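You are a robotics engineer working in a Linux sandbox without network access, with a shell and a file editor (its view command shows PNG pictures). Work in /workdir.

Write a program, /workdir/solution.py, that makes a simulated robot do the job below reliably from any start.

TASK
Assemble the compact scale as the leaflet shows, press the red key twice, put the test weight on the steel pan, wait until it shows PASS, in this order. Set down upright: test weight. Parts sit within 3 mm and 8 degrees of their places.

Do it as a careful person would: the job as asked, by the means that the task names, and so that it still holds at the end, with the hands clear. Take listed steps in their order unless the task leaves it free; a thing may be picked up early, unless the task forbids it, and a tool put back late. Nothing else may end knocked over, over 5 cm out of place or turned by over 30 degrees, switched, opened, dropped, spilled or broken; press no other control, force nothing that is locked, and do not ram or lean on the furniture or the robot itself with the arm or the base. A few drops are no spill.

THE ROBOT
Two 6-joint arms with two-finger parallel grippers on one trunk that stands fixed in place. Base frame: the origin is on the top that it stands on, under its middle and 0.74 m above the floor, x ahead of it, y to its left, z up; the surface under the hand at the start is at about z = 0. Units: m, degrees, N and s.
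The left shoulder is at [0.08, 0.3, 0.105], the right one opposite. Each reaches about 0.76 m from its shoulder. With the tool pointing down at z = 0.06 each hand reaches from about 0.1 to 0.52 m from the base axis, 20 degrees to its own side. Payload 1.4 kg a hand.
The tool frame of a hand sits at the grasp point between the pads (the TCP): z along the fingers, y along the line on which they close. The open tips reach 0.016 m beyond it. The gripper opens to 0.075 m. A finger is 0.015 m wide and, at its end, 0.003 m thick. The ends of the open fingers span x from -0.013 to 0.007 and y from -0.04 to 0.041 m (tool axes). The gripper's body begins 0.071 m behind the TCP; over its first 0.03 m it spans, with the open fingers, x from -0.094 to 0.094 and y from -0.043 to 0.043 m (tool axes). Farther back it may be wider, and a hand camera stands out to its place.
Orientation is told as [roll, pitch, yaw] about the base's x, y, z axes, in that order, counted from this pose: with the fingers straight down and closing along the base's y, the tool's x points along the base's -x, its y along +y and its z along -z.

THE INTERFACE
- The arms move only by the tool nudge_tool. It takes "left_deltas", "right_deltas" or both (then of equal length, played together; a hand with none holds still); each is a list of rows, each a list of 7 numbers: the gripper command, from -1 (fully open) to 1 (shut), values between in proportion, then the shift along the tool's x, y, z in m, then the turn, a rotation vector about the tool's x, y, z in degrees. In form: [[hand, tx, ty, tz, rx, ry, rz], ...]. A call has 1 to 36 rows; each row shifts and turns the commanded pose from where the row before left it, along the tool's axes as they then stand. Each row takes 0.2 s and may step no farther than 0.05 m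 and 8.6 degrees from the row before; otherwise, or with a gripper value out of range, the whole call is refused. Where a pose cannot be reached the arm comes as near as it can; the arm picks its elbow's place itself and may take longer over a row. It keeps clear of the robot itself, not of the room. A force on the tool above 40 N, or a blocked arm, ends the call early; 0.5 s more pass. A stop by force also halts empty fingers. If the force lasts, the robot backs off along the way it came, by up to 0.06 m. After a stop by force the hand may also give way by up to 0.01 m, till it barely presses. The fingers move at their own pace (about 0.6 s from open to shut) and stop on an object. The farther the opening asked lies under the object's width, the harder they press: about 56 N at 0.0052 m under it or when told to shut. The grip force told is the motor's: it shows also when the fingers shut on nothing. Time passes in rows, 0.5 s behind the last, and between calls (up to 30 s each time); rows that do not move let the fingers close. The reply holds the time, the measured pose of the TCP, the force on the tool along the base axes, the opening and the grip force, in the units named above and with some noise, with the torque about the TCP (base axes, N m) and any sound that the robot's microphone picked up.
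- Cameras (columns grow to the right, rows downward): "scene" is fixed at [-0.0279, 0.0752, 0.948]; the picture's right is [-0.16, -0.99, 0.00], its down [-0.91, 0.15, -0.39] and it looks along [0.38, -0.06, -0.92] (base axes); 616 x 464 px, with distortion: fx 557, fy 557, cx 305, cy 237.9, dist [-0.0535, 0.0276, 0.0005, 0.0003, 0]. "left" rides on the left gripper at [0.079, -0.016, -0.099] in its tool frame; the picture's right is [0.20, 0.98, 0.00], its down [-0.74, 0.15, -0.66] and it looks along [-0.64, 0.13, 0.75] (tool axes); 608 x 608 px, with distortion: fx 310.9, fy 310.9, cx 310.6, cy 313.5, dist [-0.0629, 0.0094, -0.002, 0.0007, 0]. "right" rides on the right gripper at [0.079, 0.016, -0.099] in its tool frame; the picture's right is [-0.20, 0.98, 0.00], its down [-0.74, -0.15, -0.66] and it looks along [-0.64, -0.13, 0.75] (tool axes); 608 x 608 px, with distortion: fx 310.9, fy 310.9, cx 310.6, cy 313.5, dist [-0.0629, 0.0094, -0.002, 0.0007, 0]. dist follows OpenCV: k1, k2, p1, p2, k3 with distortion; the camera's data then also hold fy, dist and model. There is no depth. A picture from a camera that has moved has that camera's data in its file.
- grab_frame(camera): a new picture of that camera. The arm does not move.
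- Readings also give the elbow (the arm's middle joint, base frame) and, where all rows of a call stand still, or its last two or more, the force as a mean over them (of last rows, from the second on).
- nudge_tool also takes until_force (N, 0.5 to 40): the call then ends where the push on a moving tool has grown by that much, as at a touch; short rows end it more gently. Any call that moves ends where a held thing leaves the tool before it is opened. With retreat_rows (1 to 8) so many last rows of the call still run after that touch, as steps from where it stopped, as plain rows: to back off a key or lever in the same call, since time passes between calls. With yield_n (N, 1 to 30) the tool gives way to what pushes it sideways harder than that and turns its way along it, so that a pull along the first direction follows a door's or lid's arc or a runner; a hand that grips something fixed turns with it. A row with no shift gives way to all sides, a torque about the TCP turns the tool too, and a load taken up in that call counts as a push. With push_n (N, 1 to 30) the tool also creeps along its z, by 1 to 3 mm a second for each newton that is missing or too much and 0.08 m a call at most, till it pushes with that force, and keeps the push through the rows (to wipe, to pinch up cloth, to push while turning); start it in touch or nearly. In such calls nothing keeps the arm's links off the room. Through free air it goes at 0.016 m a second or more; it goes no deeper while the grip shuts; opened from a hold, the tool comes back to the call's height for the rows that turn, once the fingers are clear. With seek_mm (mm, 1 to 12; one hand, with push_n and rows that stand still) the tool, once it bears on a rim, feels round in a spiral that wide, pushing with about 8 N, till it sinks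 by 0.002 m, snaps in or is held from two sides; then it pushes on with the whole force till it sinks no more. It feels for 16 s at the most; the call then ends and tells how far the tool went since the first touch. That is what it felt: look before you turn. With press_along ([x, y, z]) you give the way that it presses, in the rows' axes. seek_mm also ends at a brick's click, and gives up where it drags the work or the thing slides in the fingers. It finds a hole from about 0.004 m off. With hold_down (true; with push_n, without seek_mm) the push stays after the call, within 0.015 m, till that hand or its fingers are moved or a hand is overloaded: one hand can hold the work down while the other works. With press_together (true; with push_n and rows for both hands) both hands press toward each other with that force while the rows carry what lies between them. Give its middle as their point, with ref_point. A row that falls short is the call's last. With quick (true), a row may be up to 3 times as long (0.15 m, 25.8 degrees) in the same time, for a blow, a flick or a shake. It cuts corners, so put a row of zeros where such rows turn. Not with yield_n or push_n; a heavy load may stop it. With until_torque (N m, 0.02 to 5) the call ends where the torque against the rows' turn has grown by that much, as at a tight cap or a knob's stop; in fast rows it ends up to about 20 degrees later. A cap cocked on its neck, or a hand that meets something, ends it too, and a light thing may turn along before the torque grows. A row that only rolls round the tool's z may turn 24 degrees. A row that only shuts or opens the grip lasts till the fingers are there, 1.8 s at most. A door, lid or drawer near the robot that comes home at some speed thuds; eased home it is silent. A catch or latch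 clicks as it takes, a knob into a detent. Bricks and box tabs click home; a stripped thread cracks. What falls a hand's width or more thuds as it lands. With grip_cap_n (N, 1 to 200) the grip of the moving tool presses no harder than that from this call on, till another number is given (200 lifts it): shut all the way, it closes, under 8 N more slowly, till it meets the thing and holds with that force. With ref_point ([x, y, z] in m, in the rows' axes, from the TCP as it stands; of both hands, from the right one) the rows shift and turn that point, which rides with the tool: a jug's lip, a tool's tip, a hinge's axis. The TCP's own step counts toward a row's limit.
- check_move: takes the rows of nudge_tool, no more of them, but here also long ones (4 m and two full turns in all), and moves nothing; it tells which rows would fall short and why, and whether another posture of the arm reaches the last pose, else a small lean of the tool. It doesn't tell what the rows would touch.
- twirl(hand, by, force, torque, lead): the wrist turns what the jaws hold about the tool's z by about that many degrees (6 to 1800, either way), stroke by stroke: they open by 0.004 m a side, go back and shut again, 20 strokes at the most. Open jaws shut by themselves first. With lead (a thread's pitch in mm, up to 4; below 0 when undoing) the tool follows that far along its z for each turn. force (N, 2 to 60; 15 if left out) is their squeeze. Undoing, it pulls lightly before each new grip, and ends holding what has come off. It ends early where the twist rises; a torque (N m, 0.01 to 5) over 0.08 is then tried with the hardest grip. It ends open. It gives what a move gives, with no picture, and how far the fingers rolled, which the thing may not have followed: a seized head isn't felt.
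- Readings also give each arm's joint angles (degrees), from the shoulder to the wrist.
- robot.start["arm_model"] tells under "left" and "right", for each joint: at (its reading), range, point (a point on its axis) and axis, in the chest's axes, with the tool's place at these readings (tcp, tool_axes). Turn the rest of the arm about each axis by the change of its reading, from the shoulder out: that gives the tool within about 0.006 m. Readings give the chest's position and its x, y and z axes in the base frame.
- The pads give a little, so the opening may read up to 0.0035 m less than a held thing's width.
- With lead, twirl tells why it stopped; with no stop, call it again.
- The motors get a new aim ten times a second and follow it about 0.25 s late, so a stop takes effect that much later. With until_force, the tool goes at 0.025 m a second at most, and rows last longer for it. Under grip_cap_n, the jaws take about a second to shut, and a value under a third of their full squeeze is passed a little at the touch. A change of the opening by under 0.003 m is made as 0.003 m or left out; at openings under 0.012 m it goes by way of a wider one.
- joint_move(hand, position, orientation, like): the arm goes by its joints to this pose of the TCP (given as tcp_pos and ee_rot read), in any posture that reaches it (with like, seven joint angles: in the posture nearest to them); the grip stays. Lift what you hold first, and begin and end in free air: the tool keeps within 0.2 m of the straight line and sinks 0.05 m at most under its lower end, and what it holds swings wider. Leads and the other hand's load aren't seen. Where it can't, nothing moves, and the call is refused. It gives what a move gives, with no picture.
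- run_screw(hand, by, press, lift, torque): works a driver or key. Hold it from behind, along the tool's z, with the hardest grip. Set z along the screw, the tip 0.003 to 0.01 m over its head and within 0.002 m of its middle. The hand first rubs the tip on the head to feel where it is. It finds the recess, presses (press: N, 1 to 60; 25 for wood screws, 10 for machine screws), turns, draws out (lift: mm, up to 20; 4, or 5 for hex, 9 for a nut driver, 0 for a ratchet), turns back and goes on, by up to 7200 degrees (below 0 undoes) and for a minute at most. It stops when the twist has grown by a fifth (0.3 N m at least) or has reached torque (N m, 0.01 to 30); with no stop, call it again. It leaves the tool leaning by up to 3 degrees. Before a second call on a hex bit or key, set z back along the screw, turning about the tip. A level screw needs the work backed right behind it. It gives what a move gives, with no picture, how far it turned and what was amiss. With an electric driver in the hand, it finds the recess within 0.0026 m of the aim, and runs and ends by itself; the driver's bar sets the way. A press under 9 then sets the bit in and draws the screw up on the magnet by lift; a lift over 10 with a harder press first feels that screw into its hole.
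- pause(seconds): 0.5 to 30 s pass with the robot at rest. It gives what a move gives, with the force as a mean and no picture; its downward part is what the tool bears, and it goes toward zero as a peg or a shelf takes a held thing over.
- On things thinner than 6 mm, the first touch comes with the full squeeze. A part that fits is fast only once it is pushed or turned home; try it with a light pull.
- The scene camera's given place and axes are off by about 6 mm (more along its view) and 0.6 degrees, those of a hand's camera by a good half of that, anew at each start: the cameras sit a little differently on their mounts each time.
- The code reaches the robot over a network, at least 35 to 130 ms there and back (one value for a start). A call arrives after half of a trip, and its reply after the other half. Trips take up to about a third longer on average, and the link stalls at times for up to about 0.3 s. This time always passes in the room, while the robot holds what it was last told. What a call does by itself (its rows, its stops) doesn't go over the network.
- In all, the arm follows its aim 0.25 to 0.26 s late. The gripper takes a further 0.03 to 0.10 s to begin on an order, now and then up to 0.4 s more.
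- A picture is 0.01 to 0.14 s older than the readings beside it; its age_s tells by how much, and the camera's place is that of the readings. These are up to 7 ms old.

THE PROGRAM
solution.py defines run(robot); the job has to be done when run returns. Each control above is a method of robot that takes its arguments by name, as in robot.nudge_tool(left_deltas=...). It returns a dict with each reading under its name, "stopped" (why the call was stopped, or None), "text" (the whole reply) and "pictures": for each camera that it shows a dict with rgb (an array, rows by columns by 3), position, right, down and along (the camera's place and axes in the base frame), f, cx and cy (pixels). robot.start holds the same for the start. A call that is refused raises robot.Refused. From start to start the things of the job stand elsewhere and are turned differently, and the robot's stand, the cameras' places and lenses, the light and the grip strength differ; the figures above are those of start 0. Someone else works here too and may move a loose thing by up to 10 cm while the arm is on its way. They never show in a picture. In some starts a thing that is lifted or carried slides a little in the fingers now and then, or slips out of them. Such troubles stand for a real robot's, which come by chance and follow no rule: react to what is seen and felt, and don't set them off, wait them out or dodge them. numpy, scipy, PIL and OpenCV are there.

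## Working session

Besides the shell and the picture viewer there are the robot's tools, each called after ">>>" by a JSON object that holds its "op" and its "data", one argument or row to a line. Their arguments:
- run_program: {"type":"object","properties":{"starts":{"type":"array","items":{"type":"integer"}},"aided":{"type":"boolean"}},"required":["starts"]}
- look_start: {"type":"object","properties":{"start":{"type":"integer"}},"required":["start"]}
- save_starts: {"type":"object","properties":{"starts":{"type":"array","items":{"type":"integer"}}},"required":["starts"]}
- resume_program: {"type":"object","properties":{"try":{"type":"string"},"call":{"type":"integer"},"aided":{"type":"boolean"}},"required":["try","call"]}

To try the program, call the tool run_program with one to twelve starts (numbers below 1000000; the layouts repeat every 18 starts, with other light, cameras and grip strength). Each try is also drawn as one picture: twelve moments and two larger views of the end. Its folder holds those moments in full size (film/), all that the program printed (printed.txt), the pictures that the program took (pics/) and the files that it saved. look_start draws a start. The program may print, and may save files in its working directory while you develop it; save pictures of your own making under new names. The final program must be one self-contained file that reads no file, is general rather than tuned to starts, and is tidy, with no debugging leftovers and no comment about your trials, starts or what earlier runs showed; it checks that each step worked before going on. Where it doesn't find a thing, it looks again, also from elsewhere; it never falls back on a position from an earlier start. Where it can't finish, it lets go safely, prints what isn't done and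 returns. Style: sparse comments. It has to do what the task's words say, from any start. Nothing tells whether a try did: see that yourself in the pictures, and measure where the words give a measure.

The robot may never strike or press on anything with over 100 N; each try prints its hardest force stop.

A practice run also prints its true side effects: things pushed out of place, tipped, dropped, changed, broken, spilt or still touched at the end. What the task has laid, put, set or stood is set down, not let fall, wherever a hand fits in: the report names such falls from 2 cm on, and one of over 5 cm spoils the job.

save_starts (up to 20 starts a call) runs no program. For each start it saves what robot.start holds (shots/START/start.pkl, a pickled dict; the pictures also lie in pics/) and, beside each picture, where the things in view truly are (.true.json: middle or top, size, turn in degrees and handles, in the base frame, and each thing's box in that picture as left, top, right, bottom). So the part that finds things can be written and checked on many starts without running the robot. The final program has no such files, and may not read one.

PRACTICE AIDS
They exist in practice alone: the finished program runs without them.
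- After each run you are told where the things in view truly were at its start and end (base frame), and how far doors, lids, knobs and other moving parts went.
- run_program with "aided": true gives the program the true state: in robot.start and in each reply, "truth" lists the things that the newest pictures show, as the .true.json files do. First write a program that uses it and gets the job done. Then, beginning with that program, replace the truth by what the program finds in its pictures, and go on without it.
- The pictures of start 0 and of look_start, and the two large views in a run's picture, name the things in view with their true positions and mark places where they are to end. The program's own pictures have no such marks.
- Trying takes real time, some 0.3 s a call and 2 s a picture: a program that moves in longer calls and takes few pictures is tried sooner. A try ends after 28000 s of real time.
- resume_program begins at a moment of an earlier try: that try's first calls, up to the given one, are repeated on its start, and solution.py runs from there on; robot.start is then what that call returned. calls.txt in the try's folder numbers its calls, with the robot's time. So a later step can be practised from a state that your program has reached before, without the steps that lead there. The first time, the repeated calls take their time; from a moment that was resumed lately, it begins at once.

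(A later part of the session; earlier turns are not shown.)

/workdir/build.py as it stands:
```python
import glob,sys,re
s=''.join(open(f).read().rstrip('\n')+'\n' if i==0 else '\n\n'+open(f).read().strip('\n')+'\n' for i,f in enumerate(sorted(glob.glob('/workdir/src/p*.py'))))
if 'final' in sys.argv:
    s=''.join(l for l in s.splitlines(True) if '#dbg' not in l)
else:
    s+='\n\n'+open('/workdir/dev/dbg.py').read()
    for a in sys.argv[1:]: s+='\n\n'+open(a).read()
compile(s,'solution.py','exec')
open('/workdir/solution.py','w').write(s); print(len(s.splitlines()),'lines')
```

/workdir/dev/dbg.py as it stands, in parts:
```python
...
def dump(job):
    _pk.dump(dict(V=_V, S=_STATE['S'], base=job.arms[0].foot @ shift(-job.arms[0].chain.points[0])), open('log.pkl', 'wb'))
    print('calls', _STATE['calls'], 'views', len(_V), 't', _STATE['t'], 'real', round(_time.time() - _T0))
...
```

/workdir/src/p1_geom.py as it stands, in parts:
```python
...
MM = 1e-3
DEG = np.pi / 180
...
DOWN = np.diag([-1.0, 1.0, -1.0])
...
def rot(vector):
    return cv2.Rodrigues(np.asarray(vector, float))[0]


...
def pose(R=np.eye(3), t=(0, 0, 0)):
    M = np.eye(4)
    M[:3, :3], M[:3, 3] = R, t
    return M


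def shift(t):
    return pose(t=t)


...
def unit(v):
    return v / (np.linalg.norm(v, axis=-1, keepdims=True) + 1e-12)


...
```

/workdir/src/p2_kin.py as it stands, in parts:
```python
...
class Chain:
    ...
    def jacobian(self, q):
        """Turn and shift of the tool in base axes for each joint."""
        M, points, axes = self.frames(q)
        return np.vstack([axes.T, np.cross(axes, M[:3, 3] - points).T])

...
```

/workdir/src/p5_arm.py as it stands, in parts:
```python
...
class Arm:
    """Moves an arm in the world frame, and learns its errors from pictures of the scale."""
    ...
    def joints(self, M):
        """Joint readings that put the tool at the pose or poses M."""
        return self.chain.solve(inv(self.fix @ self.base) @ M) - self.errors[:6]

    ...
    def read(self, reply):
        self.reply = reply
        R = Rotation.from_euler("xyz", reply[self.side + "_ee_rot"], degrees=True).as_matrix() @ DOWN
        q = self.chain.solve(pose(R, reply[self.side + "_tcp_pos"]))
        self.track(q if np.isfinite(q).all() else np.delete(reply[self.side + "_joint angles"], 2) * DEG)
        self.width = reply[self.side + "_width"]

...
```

>>> {"op": "run_program", "data": {
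  "starts": [8],
  "aided": true
}}

```text
start 8: the program crashed; ended at 772 s after 551 calls; force stops 0; side effects: none; picture: runs/011_start8/film.png
truly, at the start (base frame, m): dust seal middle [0.18, 0.014, 0.012], turned 70.0 degrees; steel pan middle [0.363, -0.123, 0.014], turned -90.0 degrees; pan guard middle [0.37, -0.25, 0.018], turned 164.0 degrees; penlight battery middle [0.175, 0.308, 0.007], turned 34.0 degrees; penlight battery middle [0.227, 0.184, 0.016], turned -122.0 degrees; battery cover middle [0.351, 0.116, 0.018], turned 101.0 degrees; bubble level middle [0.294, 0.198, 0.017], turned 150.0 degrees; pan support middle [0.253, -0.123, 0.019], turned -90.0 degrees; red key middle [0.255, -0.032, 0.031], slid to -0.0 (shut 0.0, open 0.002); test weight middle [0.211, -0.193, 0.042], turned -23.0 degrees; steel pan top [0.363, -0.123, 0.019], turned -90.0 degrees; compact scale middle [0.318, 0.002, 0.03], turned -90.0 degrees; leaflet middle [0.578, 0.053, 0.133], turned -89.0 degrees; scale job board middle [0.318, 0.002, 0.012], turned -90.0 degrees; grey key middle [0.232, -0.032, 0.031], slid to -0.0 (shut 0.0, open 0.002); duster middle [0.568, 0.702, 0.021], its own corners [[0.507, 0.675, 0.001], [0.473, 0.751, 0.004], [0.582, 0.651, 0.042], [0.623, 0.618, 0.001]], 21% lying open
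truly, at the end (base frame, m): dust seal middle [0.175, 0.01, 0.01], turned 75.0 degrees; steel pan middle [0.363, -0.123, 0.014], turned -90.0 degrees; pan guard middle [0.37, -0.25, 0.018], turned 164.0 degrees; battery cover middle [0.386, 0.002, 0.038], turned 90.0 degrees; bubble level middle [0.296, -0.04, 0.031], turned 152.0 degrees; pan support middle [0.253, -0.123, 0.019], turned -90.0 degrees; red key middle [0.255, -0.032, 0.031], slid to -0.0 (shut 0.0, open 0.002); test weight middle [0.211, -0.193, 0.042], turned -23.0 degrees; steel pan top [0.363, -0.123, 0.019], turned -90.0 degrees; compact scale middle [0.318, 0.002, 0.03], turned -90.0 degrees; grey key middle [0.232, -0.032, 0.031], slid to -0.0 (shut 0.0, open 0.002); scale job board middle [0.318, 0.002, 0.012], turned -90.0 degrees; leaflet middle [0.578, 0.053, 0.133], turned -89.0 degrees
truly, parts that move: red key slides from 0 (shut) to 2 (open) mm: -0 at the start, -0 to -0 on the way, -0 at the end; grey key slides from 0 (shut) to 2 (open) mm: -0 at the start, -0 to -0 on the way, -0 at the end
calls 551 views 152 t 771.7 real 901
Traceback (most recent call last):
  File "solution.py", line 1357, in run
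    _run(Spy(robot))
    ~~~~^^^^^^^^^^^^
  File "solution.py", line 1302, in run
    job.install(seat)
    ~~~~~~~~~~~^^^^^^
  File "solution.py", line 1294, in install
    raise Failed("the %s does not go in" % kind.name)
<run_path>.Failed: the dust seal does not go in
```

```bash
cd /workdir; head -150 runs/011_start8/log.txt | cut -c1-190
```

```text
c3 v0 cal left True 0.97
c6 v1 cal left True 0.97
c9 v2 cal left True 0.92
c12 v3 cal left True 0.93
c15 v4 cal left True 0.95
c35 v10 cal right True 0.99
c38 v11 cal right True 0.94
c41 v12 cal right True 0.91
c44 v13 cal right True 0.91
c47 v14 cal right True 0.96
c62 v19 found battery 0.85 err[-0.2 0.2 0.2] tilt 0
c62 v19 found battery 0.89 err[-0.5 0.3 0.2] tilt 32
c62 v19 found pan guard 0.91 err[0.3 -0.2 0.5] tilt 0
c62 v19 found dust seal 0.92 err[-0.5 0.1 0.4] tilt 34
c62 v19 found pan support 0.80 err[0.0 0.1 1.6] tilt 0
c62 v19 found battery cover 0.95 err[0.0 0.3 0.9] tilt 0
c62 v19 found steel pan 0.99 err[0.1 0.0 -0.5] tilt 0
c62 v19 found bubble level 0.77 err[0.6 0.1 -0.3] tilt 0
c62 v19 found test weight 0.60 err[-0.1 -0.2 -0.1] tilt 0
c82 v21 inspect battery 0.84 147 [0.8 0.5 0.3] err[0.3 0.8 0.5] tilt 32
c82 v21 PLAN battery left 1.04 False 0.01 [79.5 0.0 37.0] [-0.0 -0.0 -1.0]
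c89 v22 hover True 0.78 62 [-0.0 -0.3 -0.1] [-0.2 -0.9 0.4]
c90 v22 down [-0.1 0.0 -0.1 1.6 -1.4 0.2]
c91 v22 shut 12.90 14.00 36.40
c93 v23 held True 1.00 0.47 15 [-0.0 0.0 -0.1 0.1 -0.4 0.0] err[-0.2 -0.2 -0.3] tilt 23
c93 v23 put [1.0] 16.54
c97 v24 held True 0.95 0.18 6 [0.0 0.6 0.1 0.0 0.2 0.0] err[0.1 0.3 0.4] tilt 16
c97 v24 off [-1.4 2.3 -3.2] [-0.1 0.0 0.6]
c99 v25 held True 0.95 0.28 9 [-0.0 0.7 0.1 0.0 -0.0 0.1] err[0.3 -0.3 1.1] tilt 15
c99 v25 off [-1.2 0.7 -0.4] [-1.1 -0.0 -0.1]
c101 v26 held True 0.95 0.31 10 [-0.0 0.4 0.0 -0.0 -0.0 0.0] err[-0.2 0.1 0.9] tilt 15
c101 v26 off [-1.7 -2.9 1.3] [-0.6 -0.0 -0.6]
c103 v27 held True 0.95 0.28 9 [-0.0 0.5 0.0 -0.0 0.0 0.0] err[0.4 0.0 0.3] tilt 15
c103 v27 off [-0.1 0.0 -0.2] [-0.5 -0.0 0.3]
c104 v27 lowered [0.4 -0.1 3.8] [0.1 0.0 -0.4]  [1.4 -3.2 2.9]
c105 v27 push 4 [0.3 -0.5 1.9] [-0.1 -0.0 -0.4]  [0.5 -0.7 6.3] None
c106 v27 push 8 [-0.5 -0.6 -2.1] [-0.0 -0.0 -0.4]  [0.4 0.9 8.9] None
c107 v27 push 14 [-1.1 -1.0 -4.0] [-0.3 -0.0 -0.5]  [0.8 -0.1 16.5] None
c108 v27 push 20 [-1.7 -1.4 -5.1] [-0.3 -0.0 -0.5]  [-0.4 0.4 21.8] None
c109 v27 push 27 [-3.2 -0.4 -8.8] [0.0 -0.0 -0.5]  [-1.6 1.6 26.8] None
c111 v28 held True 0.91 0.47 15 [-0.0 0.4 -0.0 -0.0 -0.2 0.1] err[-0.1 -0.4 -0.3] tilt 15
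c119 v30 SEATED battery 0.69 [-0.0 0.4 0.2] [-1.7 -0.0 -1.1] err[-0.5 0.4 1.2] tilt 16
c125 v32 inspect battery 0.85 148 [0.3 -0.2 0.0] err[0.1 0.0 0.2] tilt 0
c125 v32 inspect battery cover 0.97 173 [0.3 -0.1 -1.0] err[0.3 0.1 -0.1] tilt 0
c125 v32 inspect bubble level 0.99 89 [-0.5 0.1 0.6] err[0.1 0.2 0.3] tilt 0
c125 v32 PLAN battery left 2.84 False 0.01 [56.5 0.0 37.0] [-0.1 -0.1 -1.0]
c129 v33 hover True 0.72 58 [-0.5 0.1 -0.2] [0.0 1.4 -3.7]
c130 v33 down [-0.2 0.2 -0.2 0.5 0.6 -1.2]
c131 v33 shut 12.80 14.00 37.00
c133 v34 held True 0.84 0.55 18 [-0.0 -0.3 -0.3 -0.0 -0.4 0.0] err[-0.6 -1.0 -0.5] tilt 0
c133 v34 put [0.9] 16.54
c137 v35 held True 0.91 0.26 9 [0.0 0.5 0.2 -0.1 0.3 -0.1] err[0.2 -1.2 -0.4] tilt 8
c137 v35 off [1.7 -0.2 0.1] [-0.4 -0.0 0.2]
c139 v36 held True 0.91 0.41 14 [0.0 0.1 -0.1 0.0 -0.1 -0.0] err[0.6 -0.9 -0.5] tilt 8
c139 v36 off [-0.9 -2.9 -1.0] [-0.4 -0.0 -0.5]
c141 v37 held True 0.92 0.35 12 [-0.0 -0.1 -0.1 0.0 -0.1 0.0] err[0.6 -0.9 -0.4] tilt 8
c141 v37 off [-0.9 0.1 -1.9] [0.0 0.0 0.1]
c143 v38 held True 0.93 0.38 13 [0.0 0.5 0.2 -0.1 0.3 -0.0] err[-0.2 -1.0 -0.0] tilt 8
c143 v38 off [0.3 -1.0 3.4] [-0.7 -0.0 0.2]
c145 v39 held True 0.92 0.29 10 [-0.0 -0.1 -0.1 0.0 -0.2 0.0] err[0.5 -0.8 -0.3] tilt 8
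c145 v39 off [0.0 0.2 -2.9] [-0.0 -0.0 -0.1]
c146 v39 lowered [0.4 -0.4 4.3] [0.2 0.0 -0.1]  [0.3 0.8 2.1]
c147 v39 push 4 [0.5 -0.3 2.3] [0.1 0.0 -0.1]  [1.0 -0.3 4.9] None
c148 v39 push 8 [-0.1 -0.6 -2.5] [-0.0 -0.0 -0.2]  [0.2 -1.1 9.7] None
c149 v39 push 14 [-0.8 -0.2 -4.0] [-0.0 -0.0 -0.1]  [-1.5 1.6 14.0] None
c150 v39 push 20 [-1.1 0.1 -5.0] [-0.0 -0.0 -0.1]  [0.1 -1.2 20.9] None
c151 v39 push 27 [-3.2 2.0 -11.3] [0.6 0.0 -0.1]  [-0.8 1.6 24.9] None
c153 v40 held True 0.83 0.47 16 [-0.0 0.2 -0.2 0.2 -0.4 0.2] err[1.1 -1.4 -0.7] tilt 8
c161 v42 SEATED battery 0.72 [0.1 0.0 -0.5] [-1.7 -0.0 -0.5] err[0.6 0.0 0.5] tilt 8
c167 v44 inspect battery cover 0.91 294 [-0.1 0.8 -0.0] err[-0.1 1.0 0.9] tilt 0
c167 v44 inspect bubble level 0.97 65 [-0.5 0.3 0.5] err[0.0 0.3 0.2] tilt 0
c167 v44 PLAN battery cover left 0.95 False 0.05 [68.0 0.0 30.0] [0.0 -0.1 -1.0]
c171 v45 hover True 0.90 106 [-0.4 0.7 -0.1] [-0.8 2.2 -0.5]
c173 v46 hover True 0.92 111 [0.0 0.1 -0.0] [-0.1 -1.7 1.7]
c175 v47 hover True 0.87 103 [0.1 -0.1 -0.2] [-3.0 0.0 -1.0]
c176 v47 down [-0.2 -0.0 0.5 0.4 0.9 0.2]
c177 v47 shut 48.50 49.00 36.00
c179 v48 held True 0.77 0.76 80 [0.2 0.2 0.3 0.1 -0.1 0.6] err[0.2 1.8 0.3] tilt 0
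c179 v48 put [0.8] 17.99
c183 v49 held True 0.91 0.65 68 [0.0 -0.3 0.1 0.0 -0.0 0.0] err[-0.2 0.4 0.2] tilt 0
c183 v49 off [-0.2 -0.6 0.1] [0.5 0.1 0.5]
c185 v50 held True 0.91 0.64 68 [0.0 -0.1 -0.0 -0.0 0.0 -0.1] err[-0.5 0.8 0.3] tilt 1
c185 v50 off [-1.5 -0.2 0.2] [-0.1 0.3 -0.1]
c187 v51 held True 0.91 0.82 89 [-0.3 2.1 -0.0 -1.6 -0.0 0.4] err[-0.2 2.0 0.4] tilt 0
c187 v51 off [-0.2 0.0 2.3] [-2.1 0.1 0.0]
c189 v52 held True 0.92 0.62 66 [-0.2 -1.9 0.0 1.4 0.0 -0.1] err[-0.4 0.8 0.5] tilt 2
c189 v52 off [-1.4 -0.2 -1.6] [2.0 0.2 -0.4]
c191 v53 held True 0.91 0.52 56 [-0.3 -0.1 0.1 0.2 -0.1 0.0] err[-0.7 0.6 1.3] tilt 0
c191 v53 off [0.3 -0.4 1.1] [-0.2 0.4 0.2]
c192 v53 lowered [0.1 0.5 4.4] [0.1 -0.2 0.2]  [1.0 0.0 1.5]
c193 v53 push 4 [-0.5 0.9 0.4] [0.5 -0.2 0.2]  [0.7 0.0 4.1] None
c194 v53 push 8 [-0.6 0.8 -0.6] [0.5 -0.3 0.2]  [0.5 0.7 8.9] None
c195 v53 push 14 [-1.1 0.5 -2.0] [0.5 -0.3 0.2]  [3.8 -2.2 13.7] None
c196 v53 push 20 [-1.7 0.5 -3.7] [0.4 -0.2 0.2]  [0.9 0.2 20.0] None
c197 v53 push 27 [-2.9 1.6 -6.6] [0.5 0.0 0.2]  [-0.9 0.7 26.3] None
c199 v54 held True 0.87 0.78 83 [-0.4 0.8 0.2 -0.0 -0.2 0.3] err[-0.0 0.2 0.6] tilt 0
c207 v56 SEATED battery cover 0.90 [0.1 0.1 -0.4] [0.1 0.7 0.0] err[0.1 0.1 0.7] tilt 0
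c213 v58 inspect bubble level 0.86 118 [-0.4 0.2 0.4] err[0.1 0.2 0.1] tilt 0
c213 v58 PLAN bubble level left 0.13 False 0.02 [-22.0 -42.0 24.0] [0.1 -0.0 -1.0]
c217 v59 hover True 0.95 61 [0.2 0.3 -0.0] [-0.3 0.9 -1.2]
c218 v59 down [-0.0 -0.0 0.9 0.3 -0.2 0.7]
c219 v59 shut 14.50 16.00 39.50
c221 v60 held True 0.88 0.72 18 [0.0 -0.3 -0.0 0.9 -0.1 0.3] err[0.3 0.6 -0.1] tilt 0
c221 v60 put [inf] 10.00
c225 v61 held True 0.98 0.80 20 [0.0 -0.4 0.0 0.1 -0.1 0.0] err[-0.0 -0.1 0.6] tilt 1
c225 v61 off [3.0 -0.1 1.1] [0.2 0.6 0.0]
c227 v62 held True 0.99 0.72 18 [0.0 -0.1 -0.0 0.0 -0.1 0.0] err[-0.0 0.1 0.8] tilt 1
c227 v62 off [-3.0 0.1 0.3] [0.1 0.1 0.0]
c229 v63 held True 0.99 0.76 19 [-0.0 -0.1 0.0 0.1 -0.0 0.0] err[0.5 0.5 0.7] tilt 2
c229 v63 off [1.5 -0.5 1.2] [-0.2 0.0 -0.0]
c231 v64 held True 0.99 0.74 20 [-0.0 -0.1 -0.0 0.1 -0.0 0.0] err[0.3 0.3 0.1] tilt 2
c231 v64 off [-0.7 -1.7 0.6] [-0.0 -0.3 -0.0]
c233 v65 held True 0.98 0.78 21 [-0.0 -0.0 -0.0 -0.0 0.1 -0.0] err[0.6 0.3 1.3] tilt 2
c233 v65 off [-1.4 -0.7 -2.2] [0.2 0.2 0.0]
c235 v66 held True 0.99 0.73 19 [-0.0 -0.1 -0.0 0.1 0.0 0.0] err[0.2 0.6 0.4] tilt 2
c235 v66 off [1.2 0.6 -0.1] [0.1 0.1 0.0]
c236 v66 lowered [1.0 0.8 1.1] [-0.1 -0.0 -0.0]  [3.8 -3.9 1.9]
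c237 v66 push 4 [1.1 0.9 0.3] [0.1 -0.2 0.0]  [0.4 -0.6 5.5] None
c238 v66 push 8 [0.8 1.2 -0.6] [0.2 -0.3 0.0]  [1.7 -1.6 9.9] None
c239 v66 push 14 [0.6 1.8 -2.6] [0.2 -0.5 0.0]  [-0.5 2.7 14.2] None
c240 v66 push 20 [0.8 1.9 -3.4] [0.4 -0.5 0.0]  [1.4 0.1 19.7] None
c241 v66 push 27 [-0.4 3.5 -5.9] [0.8 -0.3 0.0]  [0.1 1.1 26.9] None
c243 v67 held True 0.97 0.16 4 [-0.0 -0.2 0.0 0.3 0.0 0.1] err[0.5 -0.1 0.0] tilt 1
c251 v69 SEATED bubble level 0.72 [-0.1 -0.2 0.1] [-0.6 0.7 0.0] err[-0.1 -0.2 0.6] tilt 0
c257 v71 inspect dust seal 0.92 213 [-0.2 -0.5 0.0] err[-0.7 -0.4 0.5] tilt 34
c257 v71 inspect pan support 0.76 166 [-0.2 -0.1 -0.5] err[-0.1 -0.0 1.1] tilt 0
c257 v71 PLAN dust seal left 2.04 False 0.03 [-4.0 0.0 30.0] [0.0 -0.0 -1.0]
c261 v72 hover True 0.92 85 [-0.0 0.0 0.0] [-3.4 0.5 -0.7]
c263 v73 hover True 0.93 84 [-0.0 0.0 -0.0] [0.1 -0.2 -0.6]
c264 v73 down [0.2 0.0 -0.4 0.6 -1.1 -0.4]
c265 v73 shut 21.10 30.00 5.40
c267 v73 ASTRAY the fingers missed the dust seal
c299 v83 found pan guard 0.99 err[0.1 -0.3 0.7] tilt 0
c299 v83 found dust seal 0.89 err[-0.1 -0.1 0.3] tilt 33
c299 v83 found pan support 0.69 err[-0.2 -0.4 0.9] tilt 0
c299 v83 found steel pan 1.00 err[0.6 -0.2 -1.4] tilt 0
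c299 v83 found test weight 0.69 err[-0.5 -1.0 -0.7] tilt 0
c302 v84 inspect dust seal 0.96 116 [-0.0 0.1 -0.2] err[-0.1 -0.1 0.1] tilt 33
c302 v84 PLAN dust seal right 1.93 False 0.03 [-4.0 0.0 30.0] [0.4 0.1 -0.9]
c302 v84 PLAN dust seal right 2.07 False 0.03 [-4.0 0.0 30.0] [0.3 0.2 -0.9]
c302 v84 PLAN dust seal left 2.10 False 0.03 [-4.0 0.0 30.0] [0.1 -0.2 -1.0]
c308 v85 hover True 0.90 105 [0.2 0.2 -0.0] [-1.1 -0.1 0.6]
c309 v85 down [-0.1 0.2 0.3 0.2 1.9 -0.5]
c310 v85 shut 21.30 30.00 4.30
c312 v85 ASTRAY the fingers missed the dust seal
c344 v95 found pan guard 0.97 err[0.2 -0.2 0.5] tilt 0
c344 v95 found dust seal 0.81 err[0.2 -0.1 -0.4] tilt 27
c344 v95 found pan support 0.69 err[-0.2 -0.4 1.0] tilt 0
c344 v95 found steel pan 1.00 err[0.6 -0.2 -1.4] tilt 0
c344 v95 found test weight 0.65 err[-0.4 -1.0 -0.7] tilt 0
```

View /workdir/v/a.png

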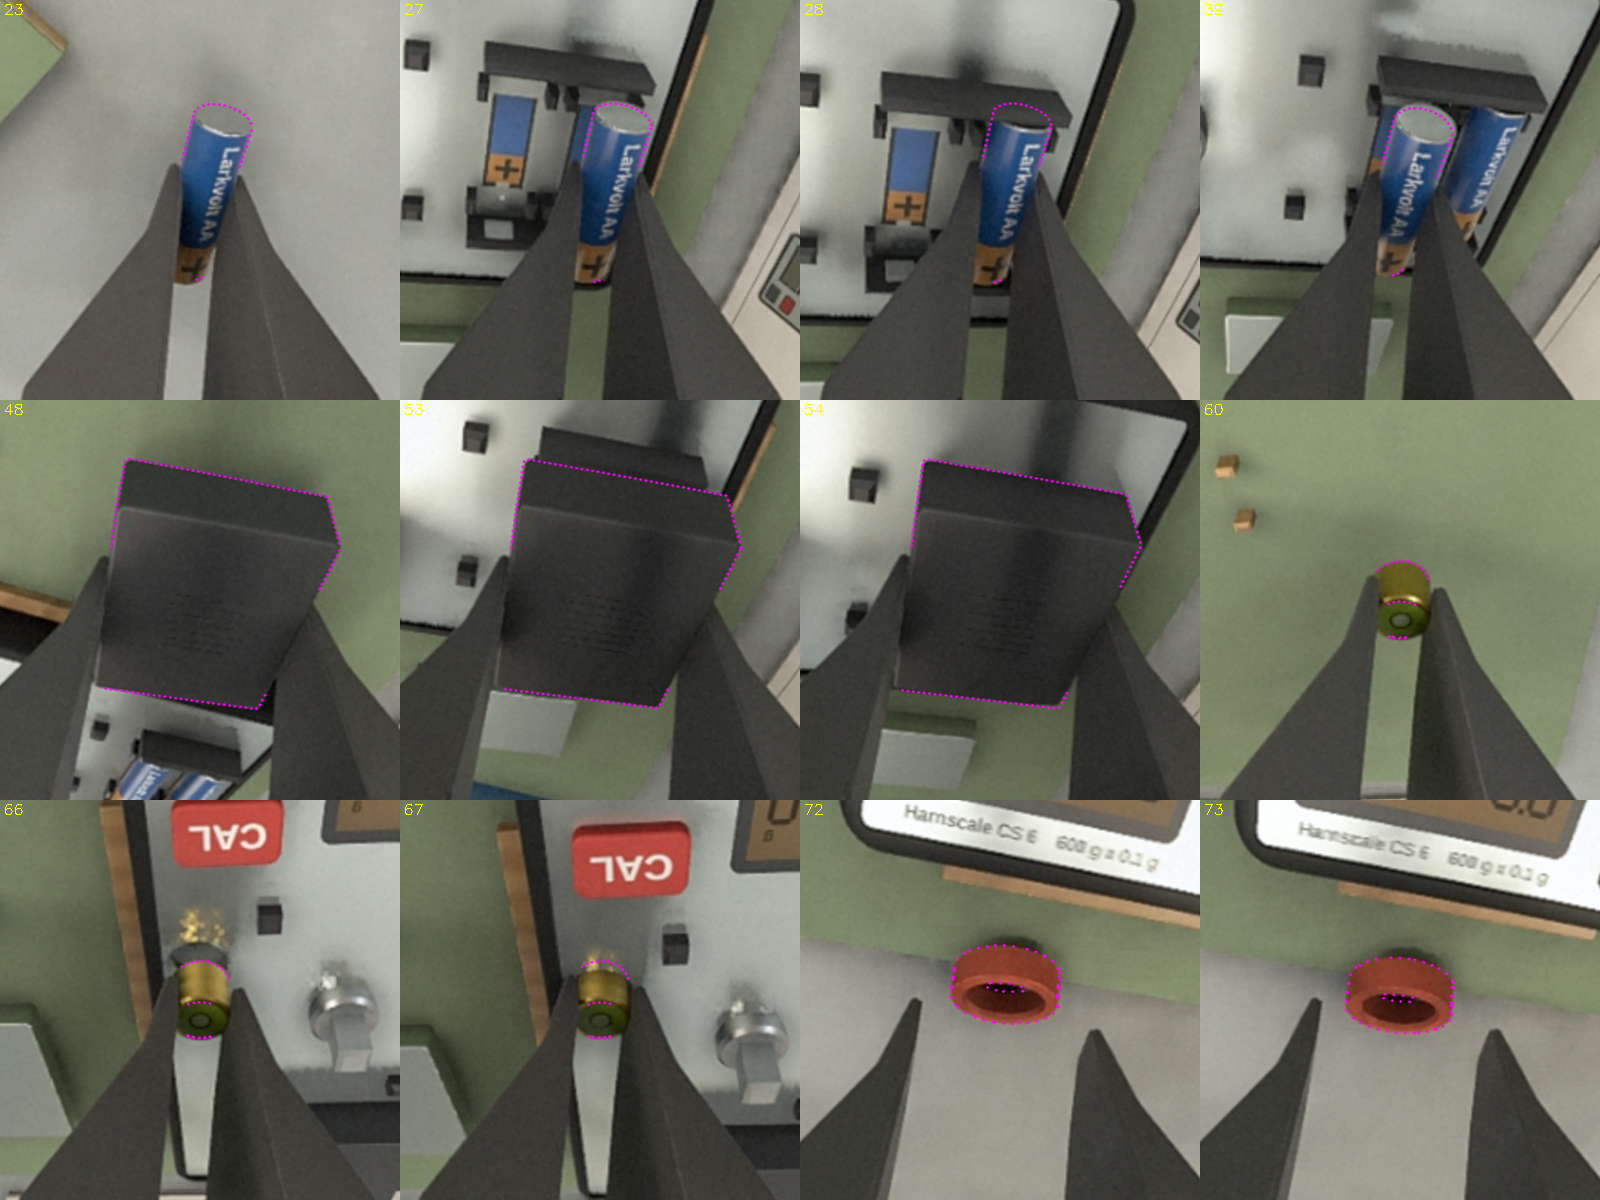

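```bash
cd /workdir; cat > dev/e_settle.py <<'E'
def run(robot):
    import pickle
    out=[]
    for side,sg in (('left',1),('right',-1)):
        a=Arm(robot,side,np.eye(4))
        for p,R in (((.36,.05*sg,.10),rot(Y*-10*DEG)@DOWN),((.30,.12*sg,.10),rot(Z*-70*sg*DEG)@DOWN)):
            M=pose(R,p); goal=a.joints(M); a.run([goal,goal])
            ch=a.joints(shift(-.008*Z)@M)-goal; s=np.where(ch>-.05*DEG,1,-1)
            def rec(tag,way,pace):
                a.run(way,pace,free=False); out.append((side,p,tag,a.q-goal,a.aim-goal,s,a.chain.jacobian(goal)))
            B=a.STICTION*s; G=goal+B
            for k in range(6):
                b=goal-s*(np.maximum(abs(ch),.6*DEG))-B; rec('A',[b,b,(b+G)/2,G,G],.4)
            for k in range(6):
                b=goal-s*(np.maximum(abs(ch),.6*DEG))-B; rec('B',[b,b,b,G,G],1)
            for k in range(6):
                b=goal-s*(np.maximum(abs(ch),1.3*DEG))-B; rec('C',[b,b,b,G,G],1)
            for k in range(6):
                b=goal-s*(.3*DEG)-B; rec('D',[b,b,b]+list(np.linspace(b,G,12))+[G],1)
            for k in range(6):
                rec('F',[goal+B*f for f in (-2.5,-2.5,2,2,-1.6,-1.6,1.3,1.3,-1.1,-1.1,.9,.9,-.7,-.7,0,0)],1)
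            b=goal-s*(.6*DEG)-B; rec('E0',[b,b,b],1)
            for k in range(14): rec('E',[goal+s*(k*.08-.4)*DEG+B],1)
            for k in range(3): rec('W',[a.aim]*3,1)
        a.run([a.rest])
    pickle.dump(out,open('o.pkl','wb'))
E
python3 build.py dev/e_settle.py
```

```text
1385 lines
```

>>> {"op": "run_program", "data": {
  "starts": [8,2],
  "aided": true
}}

```text
start 8: the program ran to its end; ended at 376 s after 198 calls; force stops 0; side effects: none; picture: runs/012_start8/film.png
truly, at the start (base frame, m): dust seal middle [0.18, 0.014, 0.012], turned 70.0 degrees; steel pan middle [0.363, -0.123, 0.014], turned -90.0 degrees; pan guard middle [0.37, -0.25, 0.018], turned 164.0 degrees; penlight battery middle [0.175, 0.308, 0.007], turned 34.0 degrees; penlight battery middle [0.227, 0.184, 0.016], turned -122.0 degrees; battery cover middle [0.351, 0.116, 0.018], turned 101.0 degrees; bubble level middle [0.294, 0.198, 0.017], turned 150.0 degrees; pan support middle [0.253, -0.123, 0.019], turned -90.0 degrees; red key middle [0.255, -0.032, 0.031], slid to -0.0 (shut 0.0, open 0.002); test weight middle [0.211, -0.193, 0.042], turned -23.0 degrees; steel pan top [0.363, -0.123, 0.019], turned -90.0 degrees; compact scale middle [0.318, 0.002, 0.03], turned -90.0 degrees; leaflet middle [0.578, 0.053, 0.133], turned -89.0 degrees; scale job board middle [0.318, 0.002, 0.012], turned -90.0 degrees; grey key middle [0.232, -0.032, 0.031], slid to -0.0 (shut 0.0, open 0.002); duster middle [0.568, 0.702, 0.021], its own corners [[0.507, 0.675, 0.001], [0.473, 0.751, 0.004], [0.582, 0.651, 0.042], [0.623, 0.618, 0.001]], 21% lying open
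truly, at the end (base frame, m): dust seal middle [0.18, 0.014, 0.012], turned 70.0 degrees; steel pan middle [0.363, -0.123, 0.014], turned -90.0 degrees; pan guard middle [0.37, -0.25, 0.018], turned 164.0 degrees; penlight battery middle [0.175, 0.308, 0.007], turned 34.0 degrees; penlight battery middle [0.227, 0.184, 0.016], turned -122.0 degrees; battery cover middle [0.351, 0.116, 0.018], turned 101.0 degrees; bubble level middle [0.294, 0.198, 0.017], turned 150.0 degrees; pan support middle [0.253, -0.123, 0.019], turned -90.0 degrees; red key middle [0.255, -0.032, 0.031], slid to -0.0 (shut 0.0, open 0.002); test weight middle [0.211, -0.193, 0.042], turned -23.0 degrees; steel pan top [0.363, -0.123, 0.019], turned -90.0 degrees; compact scale middle [0.318, 0.002, 0.03], turned -90.0 degrees; leaflet middle [0.578, 0.053, 0.133], turned -89.0 degrees; scale job board middle [0.318, 0.002, 0.012], turned -90.0 degrees; grey key middle [0.232, -0.032, 0.031], slid to -0.0 (shut 0.0, open 0.002); duster middle [0.568, 0.702, 0.021], its own corners [[0.507, 0.675, 0.001], [0.473, 0.751, 0.004], [0.582, 0.651, 0.042], [0.623, 0.618, 0.001]], 21% lying open
truly, parts that move: red key slides from 0 (shut) to 2 (open) mm: -0 at the start, -0 to -0 on the way, -0 at the end; grey key slides from 0 (shut) to 2 (open) mm: -0 at the start, -0 to -0 on the way, -0 at the end

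start 2: the program ran to its end; ended at 393 s after 198 calls; force stops 0; side effects: none; picture: runs/012_start2/film.png
truly, at the start (base frame, m): dust seal middle [0.358, 0.211, 0.014], turned 103.0 degrees; steel pan middle [0.413, -0.173, 0.014], turned -90.0 degrees; pan guard middle [0.464, -0.296, 0.018], turned -134.0 degrees; penlight battery middle [0.177, -0.016, 0.007], turned 143.0 degrees; penlight battery middle [0.268, 0.26, 0.007], turned 34.0 degrees; battery cover middle [0.392, 0.133, 0.018], turned -165.0 degrees; bubble level middle [0.224, 0.145, 0.008], turned -81.0 degrees; pan support middle [0.247, -0.277, 0.016], turned 144.0 degrees; red key middle [0.305, -0.082, 0.031], slid to -0.0 (shut 0.0, open 0.002); test weight middle [0.335, -0.286, 0.042], turned -171.0 degrees; steel pan top [0.413, -0.173, 0.019], turned -90.0 degrees; compact scale middle [0.368, -0.048, 0.03], turned -90.0 degrees; grey key middle [0.282, -0.082, 0.031], slid to -0.0 (shut 0.0, open 0.002); scale job board middle [0.368, -0.048, 0.012], turned -90.0 degrees; leaflet middle [0.628, -0.048, 0.133], turned -90.0 degrees; duster middle [0.618, 0.652, 0.021], its own corners [[0.557, 0.625, 0.001], [0.523, 0.701, 0.004], [0.632, 0.601, 0.042], [0.673, 0.568, 0.001]], 21% lying open
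truly, at the end (base frame, m): dust seal middle [0.358, 0.211, 0.014], turned 103.0 degrees; steel pan middle [0.413, -0.173, 0.014], turned -90.0 degrees; pan guard middle [0.464, -0.296, 0.018], turned -134.0 degrees; penlight battery middle [0.177, -0.016, 0.007], turned 143.0 degrees; penlight battery middle [0.268, 0.26, 0.007], turned 34.0 degrees; battery cover middle [0.392, 0.133, 0.018], turned -165.0 degrees; bubble level middle [0.224, 0.145, 0.008], turned -81.0 degrees; pan support middle [0.247, -0.277, 0.016], turned 144.0 degrees; red key middle [0.305, -0.082, 0.031], slid to -0.0 (shut 0.0, open 0.002); test weight middle [0.335, -0.286, 0.042], turned -171.0 degrees; steel pan top [0.413, -0.173, 0.019], turned -90.0 degrees; compact scale middle [0.368, -0.048, 0.03], turned -90.0 degrees; grey key middle [0.282, -0.082, 0.031], slid to -0.0 (shut 0.0, open 0.002); scale job board middle [0.368, -0.048, 0.012], turned -90.0 degrees; leaflet middle [0.628, -0.048, 0.133], turned -90.0 degrees; duster middle [0.618, 0.652, 0.021], its own corners [[0.557, 0.625, 0.001], [0.523, 0.701, 0.004], [0.632, 0.601, 0.042], [0.673, 0.568, 0.001]], 21% lying open
truly, parts that move: red key slides from 0 (shut) to 2 (open) mm: -0 at the start, -0 to -0 on the way, -0 at the end; grey key slides from 0 (shut) to 2 (open) mm: -0 at the start, -0 to -0 on the way, -0 at the end
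```

```bash
cd /workdir; cat > dev/a_settle.py <<'E'
import pickle,numpy as np,sys,glob,itertools
np.set_printoptions(suppress=True,linewidth=200,precision=2)
D=np.pi/180
for f in sorted(glob.glob(f'/workdir/runs/{sys.argv[1]}*/o.pkl')):
    o=pickle.load(open(f,'rb'))
    for n,((side,p),g) in enumerate(itertools.groupby(o,key=lambda r:r[:2])):
        g=list(g); print(f[-12:],side,p,g[0][5],end=' ')
        for tag,h in itertools.groupby(g,key=lambda r:r[2]):
            h=list(h); e=np.array([r[3] for r in h]); x=e@h[0][6][3:].T*1000
            if tag[0] not in 'EW': print(tag,x.std(0).round(1),end=' ')
        print()
        if n in map(int,sys.argv[2:]) and '8/' in f:
            for r in g: print('   ',r[2],r[3]/D,(r[4]-r[3])/D)
E
python3 dev/a_settle.py 012 0
```

```text
start2/o.pkl left (0.36, 0.05, 0.1) [ 1  1  1 -1  1  1] A [0.7 0.5 0.9] B [0.2 0.6 1.3] C [0.5 1.2 0.8] D [0.9 0.6 0.3] F [0.4 0.2 0.6] 
start2/o.pkl left (0.3, 0.12, 0.1) [ 1  1  1 -1  1  1] A [0.4 0.4 0.5] B [0.4 0.4 0.7] C [0.4 0.5 0.6] D [0.8 0.4 0.4] F [0.5 0.6 0.6] 
start2/o.pkl right (0.36, -0.05, 0.1) [ 1  1  1 -1  1  1] A [0.5 0.7 0.4] B [0.3 0.3 0.7] C [0.7 0.8 0.7] D [1.  0.5 0.5] F [0.4 0.5 0.4] 
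start2/o.pkl right (0.3, -0.12, 0.1) [ 1  1  1 -1  1  1] A [0.4 0.6 0.5] B [0.3 0.6 0.5] C [0.5 0.4 0.8] D [0.7 0.4 0.6] F [0.4 0.3 1.2] 
start8/o.pkl left (0.36, 0.05, 0.1) [ 1  1  1 -1  1  1] A [0.6 0.7 1.3] B [1.  0.7 1.4] C [1.3 0.9 0.8] D [0.7 0.8 0.3] F [1.1 0.9 1.3] 
    A [-0.16 -0.29  0.64 -0.07  0.03 -0.03] [ 0.36  0.69 -0.24 -0.33  0.12  0.33]
    A [-0.27 -0.25  1.37 -0.61  0.16 -0.31] [ 0.47  0.65 -0.97  0.21 -0.01  0.61]
    A [-0.06 -0.49  1.02 -0.05  0.12 -0.  ] [ 0.26  0.89 -0.62 -0.35  0.03  0.3 ]
    A [-0.02  0.    0.4   0.2   0.28  0.05] [ 0.22  0.4  -0.   -0.6  -0.13  0.25]
    A [ 0.01 -0.39  0.99 -0.36  0.32  0.03] [ 0.19  0.79 -0.59 -0.04 -0.17  0.27]
    A [-0.15 -0.35  0.59  0.29  0.18 -0.19] [ 0.35  0.75 -0.19 -0.69 -0.03  0.49]
    B [ 0.16 -0.48  0.73  0.39  0.17  0.23] [ 0.04  0.88 -0.33 -0.79 -0.02  0.07]
    B [ 0.05 -0.23 -0.01  0.66  0.21  0.19] [ 0.15  0.63  0.41 -1.06 -0.06  0.11]
    B [-0.16 -0.25  0.44  0.5   0.07 -0.08] [ 0.36  0.65 -0.04 -0.9   0.08  0.38]
    B [-0.1  -0.47  1.4  -0.36  0.22  0.15] [ 0.3   0.87 -1.   -0.04 -0.07  0.15]
    B [ 0.14 -0.71  1.43 -0.09  0.3   0.2 ] [ 0.06  1.11 -1.03 -0.31 -0.15  0.1 ]
    B [ 0.14 -0.77  1.31 -0.12  0.21  0.18] [ 0.06  1.17 -0.91 -0.28 -0.06  0.12]
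    C [ 0.41 -0.4   0.54  0.52  0.19  0.37] [-0.21  0.8  -0.14 -0.92 -0.04 -0.07]
    C [ 0.22 -0.55  0.88  0.04 -0.01  0.16] [-0.02  0.95 -0.48 -0.44  0.16  0.14]
    C [-0.04 -0.42  0.25  0.58  0.05  0.01] [ 0.24  0.82  0.15 -0.98  0.1   0.29]
    C [ 0.49 -0.34  0.17  0.54  0.3   0.42] [-0.29  0.74  0.23 -0.94 -0.15 -0.12]
    C [ 0.28 -0.33  0.21  0.74  0.45  0.24] [-0.08  0.73  0.19 -1.14 -0.3   0.06]
    C [-0.05  0.02 -0.43  0.76  0.11 -0.01] [ 0.25  0.38  0.83 -1.16  0.04  0.31]
    D [-0.04 -0.15  0.32  0.65 -0.08 -0.25] [ 0.24  0.55  0.08 -1.05  0.23  0.55]
    D [ 0.21 -0.42  0.7   0.56  0.09  0.  ] [-0.01  0.82 -0.3  -0.96  0.06  0.3 ]
    D [ 0.16 -0.44  0.69  0.18  0.06  0.1 ] [ 0.04  0.84 -0.29 -0.58  0.09  0.2 ]
    D [ 0.21 -0.45  0.56  0.34  0.09  0.35] [-0.01  0.85 -0.16 -0.74  0.06 -0.05]
    D [ 0.28 -0.6   1.04 -0.06 -0.    0.22] [-0.08  1.   -0.64 -0.34  0.15  0.08]
    D [ 0.27 -0.64  1.04 -0.   -0.15  0.21] [-0.07  1.04 -0.64 -0.4   0.3   0.09]
    F [ 0.32 -0.85  1.02  0.53  0.07  0.59] [-0.32  0.85 -1.02 -0.53 -0.07 -0.59]
    F [ 0.28 -0.21  0.16  0.74  0.05  0.45] [-0.28  0.21 -0.16 -0.74 -0.05 -0.45]
    F [ 0.28 -0.03 -0.25  0.72  0.07  0.23] [-0.28  0.03  0.25 -0.72 -0.07 -0.23]
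    F [ 0.24 -0.51  0.64  0.39  0.01  0.19] [-0.24  0.51 -0.64 -0.39 -0.01 -0.19]
    F [ 0.33 -0.51  0.14  0.76  0.16  0.37] [-0.33  0.51 -0.14 -0.76 -0.16 -0.37]
    F [ 0.39 -0.3  -0.46  1.03  0.01  0.41] [-0.39  0.3   0.46 -1.03 -0.01 -0.41]
    E0 [-0.05 -1.05 -0.87  1.72 -0.57  0.13] [-0.75  0.05 -0.13 -0.72 -0.18 -1.03]
    E [ 0.3  -1.04  0.56  0.5  -0.29  0.49] [-0.5   1.04 -0.56 -0.5   0.04 -0.59]
    E [ 0.39 -0.61  0.5   0.56 -0.25  0.53] [-0.51  0.69 -0.42 -0.64  0.08 -0.55]
    E [ 0.4  -0.64  0.56  0.38 -0.26  0.52] [-0.44  0.8  -0.4  -0.54  0.17 -0.46]
    E [ 0.38 -0.4   0.58  0.41 -0.23  0.53] [-0.34  0.64 -0.34 -0.65  0.22 -0.39]
    E [ 0.54 -0.44  0.62  0.35 -0.3   0.59] [-0.42  0.76 -0.3  -0.67  0.37 -0.37]
    E [ 0.55 -0.48  1.04  0.04 -0.22  0.6 ] [-0.35  0.88 -0.64 -0.44  0.37 -0.3 ]
    E [ 0.71 -0.42  1.3  -0.1   0.17  0.78] [-0.43  0.9  -0.82 -0.38  0.06 -0.4 ]
    E [ 0.78 -0.38  1.2  -0.02  0.18  0.85] [-0.42  0.94 -0.64 -0.54  0.13 -0.39]
    E [ 0.76 -0.38  1.37 -0.21  0.18  0.83] [-0.32  1.02 -0.73 -0.43  0.21 -0.29]
    E [ 0.76 -0.34  1.48 -0.35  0.18  0.84] [-0.24  1.06 -0.76 -0.37  0.29 -0.22]
    E [ 0.86 -0.42  1.6  -0.39  0.18  0.84] [-0.26  1.22 -0.8  -0.41  0.37 -0.14]
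    E [ 0.96 -0.36  1.65 -0.41  0.13  0.94] [-0.28  1.24 -0.77 -0.47  0.5  -0.16]
    E [ 1.07 -0.39  1.94 -0.59  0.22  1.06] [-0.31  1.35 -0.98 -0.37  0.49 -0.2 ]
    E [ 1.11 -0.32  2.04 -0.69  0.16  1.1 ] [-0.27  1.36 -1.   -0.35  0.63 -0.16]
    W [ 1.11 -0.32  2.04 -0.69  0.16  1.1 ] [-0.27  1.36 -1.   -0.35  0.63 -0.16]
    W [ 1.11 -0.32  2.04 -0.69  0.16  1.1 ] [-0.27  1.36 -1.   -0.35  0.63 -0.16]
    W [ 1.12 -0.3   2.04 -0.7   0.16  1.11] [-0.28  1.34 -1.   -0.34  0.63 -0.17]
start8/o.pkl left (0.3, 0.12, 0.1) [ 1  1  1 -1  1  1] A [0.7 0.8 0.8] B [0.7 0.6 0.7] C [1.  0.7 0.6] D [0.9 0.6 0.8] F [0.5 0.4 0.6] 
start8/o.pkl right (0.36, -0.05, 0.1) [ 1  1  1 -1  1  1] A [0.7 0.6 1. ] B [0.8 0.5 0.9] C [1.1 2.2 0.7] D [0.6 0.5 0.8] F [0.3 0.4 0.7] 
start8/o.pkl right (0.3, -0.12, 0.1) [ 1  1  1 -1  1  1] A [0.6 0.3 0.6] B [1.1 0.9 0.4] C [0.7 0.3 1.1] D [0.7 0.6 0.8] F [0.8 0.4 1.1] 
```

```bash
cd /workdir; cat > dev/e_walk.py <<'E'
def run(robot):
    np.set_printoptions(suppress=True,linewidth=200,precision=2)
    a=Arm(robot,'left',np.eye(4)); M=pose(DOWN,(.36,.20,.135)); f=open('w.txt','w')
    d=unit(np.array([.5,-.8,.3]))
    for name,step,n,tail in (('1x1.5',1.5,1,0),('8x1.5',1.5,8,0),('1x1.5+2',1.5,1,2),('1x4',4,1,0),('1x.3',.3,1,0),('1x.3rot',.3,1,-1)):
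        a.run([a.joints(M)]*2); P=[]
        robot.nudge_tool(left_deltas=[[-1,*(d*.008),0,0,0]])
        for k in range(24):
            r=robot.nudge_tool(left_deltas=[[-1,*(d*step*MM/n),0,0,.05 if tail<0 else 0]]*n+[[-1,0,0,0,0,0,0]]*tail); a.read(r); P.append(np.r_[np.array(r['left_tcp_pos'])/MM,a.q/DEG])
        a.aim=a.q.copy(); P=np.array(P); D=np.diff(P,axis=0); D2=P[4:]-P[:-4]
        print(name,'mean',D.mean(0)[:3],'std',D.std(0),'std4',D2.std(0)[:3],file=f)
        if name in('1x1.5','1x.3'): print(D[:14],file=f)
    print(r['text'],list(r),file=f)
    a.run([a.rest])
E
python3 build.py dev/e_walk.py
```

```text
1373 lines
```

>>> {"op": "run_program", "data": {
  "starts": [8]
}}

```text
start 8: the program ran to its end; ended at 165 s after 157 calls; force stops 0; side effects: none; picture: runs/013_start8/film.png
truly, at the start (base frame, m): dust seal middle [0.18, 0.014, 0.012], turned 70.0 degrees; steel pan middle [0.363, -0.123, 0.014], turned -90.0 degrees; pan guard middle [0.37, -0.25, 0.018], turned 164.0 degrees; penlight battery middle [0.175, 0.308, 0.007], turned 34.0 degrees; penlight battery middle [0.227, 0.184, 0.016], turned -122.0 degrees; battery cover middle [0.351, 0.116, 0.018], turned 101.0 degrees; bubble level middle [0.294, 0.198, 0.017], turned 150.0 degrees; pan support middle [0.253, -0.123, 0.019], turned -90.0 degrees; red key middle [0.255, -0.032, 0.031], slid to -0.0 (shut 0.0, open 0.002); test weight middle [0.211, -0.193, 0.042], turned -23.0 degrees; steel pan top [0.363, -0.123, 0.019], turned -90.0 degrees; compact scale middle [0.318, 0.002, 0.03], turned -90.0 degrees; leaflet middle [0.578, 0.053, 0.133], turned -89.0 degrees; scale job board middle [0.318, 0.002, 0.012], turned -90.0 degrees; grey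 key middle [0.232, -0.032, 0.031], slid to -0.0 (shut 0.0, open 0.002); duster middle [0.568, 0.702, 0.021], its own corners [[0.507, 0.675, 0.001], [0.473, 0.751, 0.004], [0.582, 0.651, 0.042], [0.623, 0.618, 0.001]], 21% lying open
truly, at the end (base frame, m): dust seal middle [0.18, 0.014, 0.012], turned 70.0 degrees; steel pan middle [0.363, -0.123, 0.014], turned -90.0 degrees; pan guard middle [0.37, -0.25, 0.018], turned 164.0 degrees; penlight battery middle [0.175, 0.308, 0.007], turned 34.0 degrees; penlight battery middle [0.227, 0.184, 0.016], turned -122.0 degrees; battery cover middle [0.351, 0.116, 0.018], turned 101.0 degrees; bubble level middle [0.294, 0.198, 0.017], turned 150.0 degrees; pan support middle [0.253, -0.123, 0.019], turned -90.0 degrees; red key middle [0.255, -0.032, 0.031], slid to -0.0 (shut 0.0, open 0.002); test weight middle [0.211, -0.193, 0.042], turned -23.0 degrees; steel pan top [0.363, -0.123, 0.019], turned -90.0 degrees; compact scale middle [0.318, 0.002, 0.03], turned -90.0 degrees; leaflet middle [0.578, 0.053, 0.133], turned -89.0 degrees; scale job board middle [0.318, 0.002, 0.012], turned -90.0 degrees; grey key middle [0.232, -0.032, 0.031], slid to -0.0 (shut 0.0, open 0.002); duster middle [0.568, 0.702, 0.021], its own corners [[0.507, 0.675, 0.001], [0.473, 0.751, 0.004], [0.582, 0.651, 0.042], [0.623, 0.618, 0.001]], 21% lying open
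truly, parts that move: red key slides from 0 (shut) to 2 (open) mm: -0 at the start, -0 to -0 on the way, -0 at the end; grey key slides from 0 (shut) to 2 (open) mm: -0 at the start, -0 to -0 on the way, -0 at the end
```

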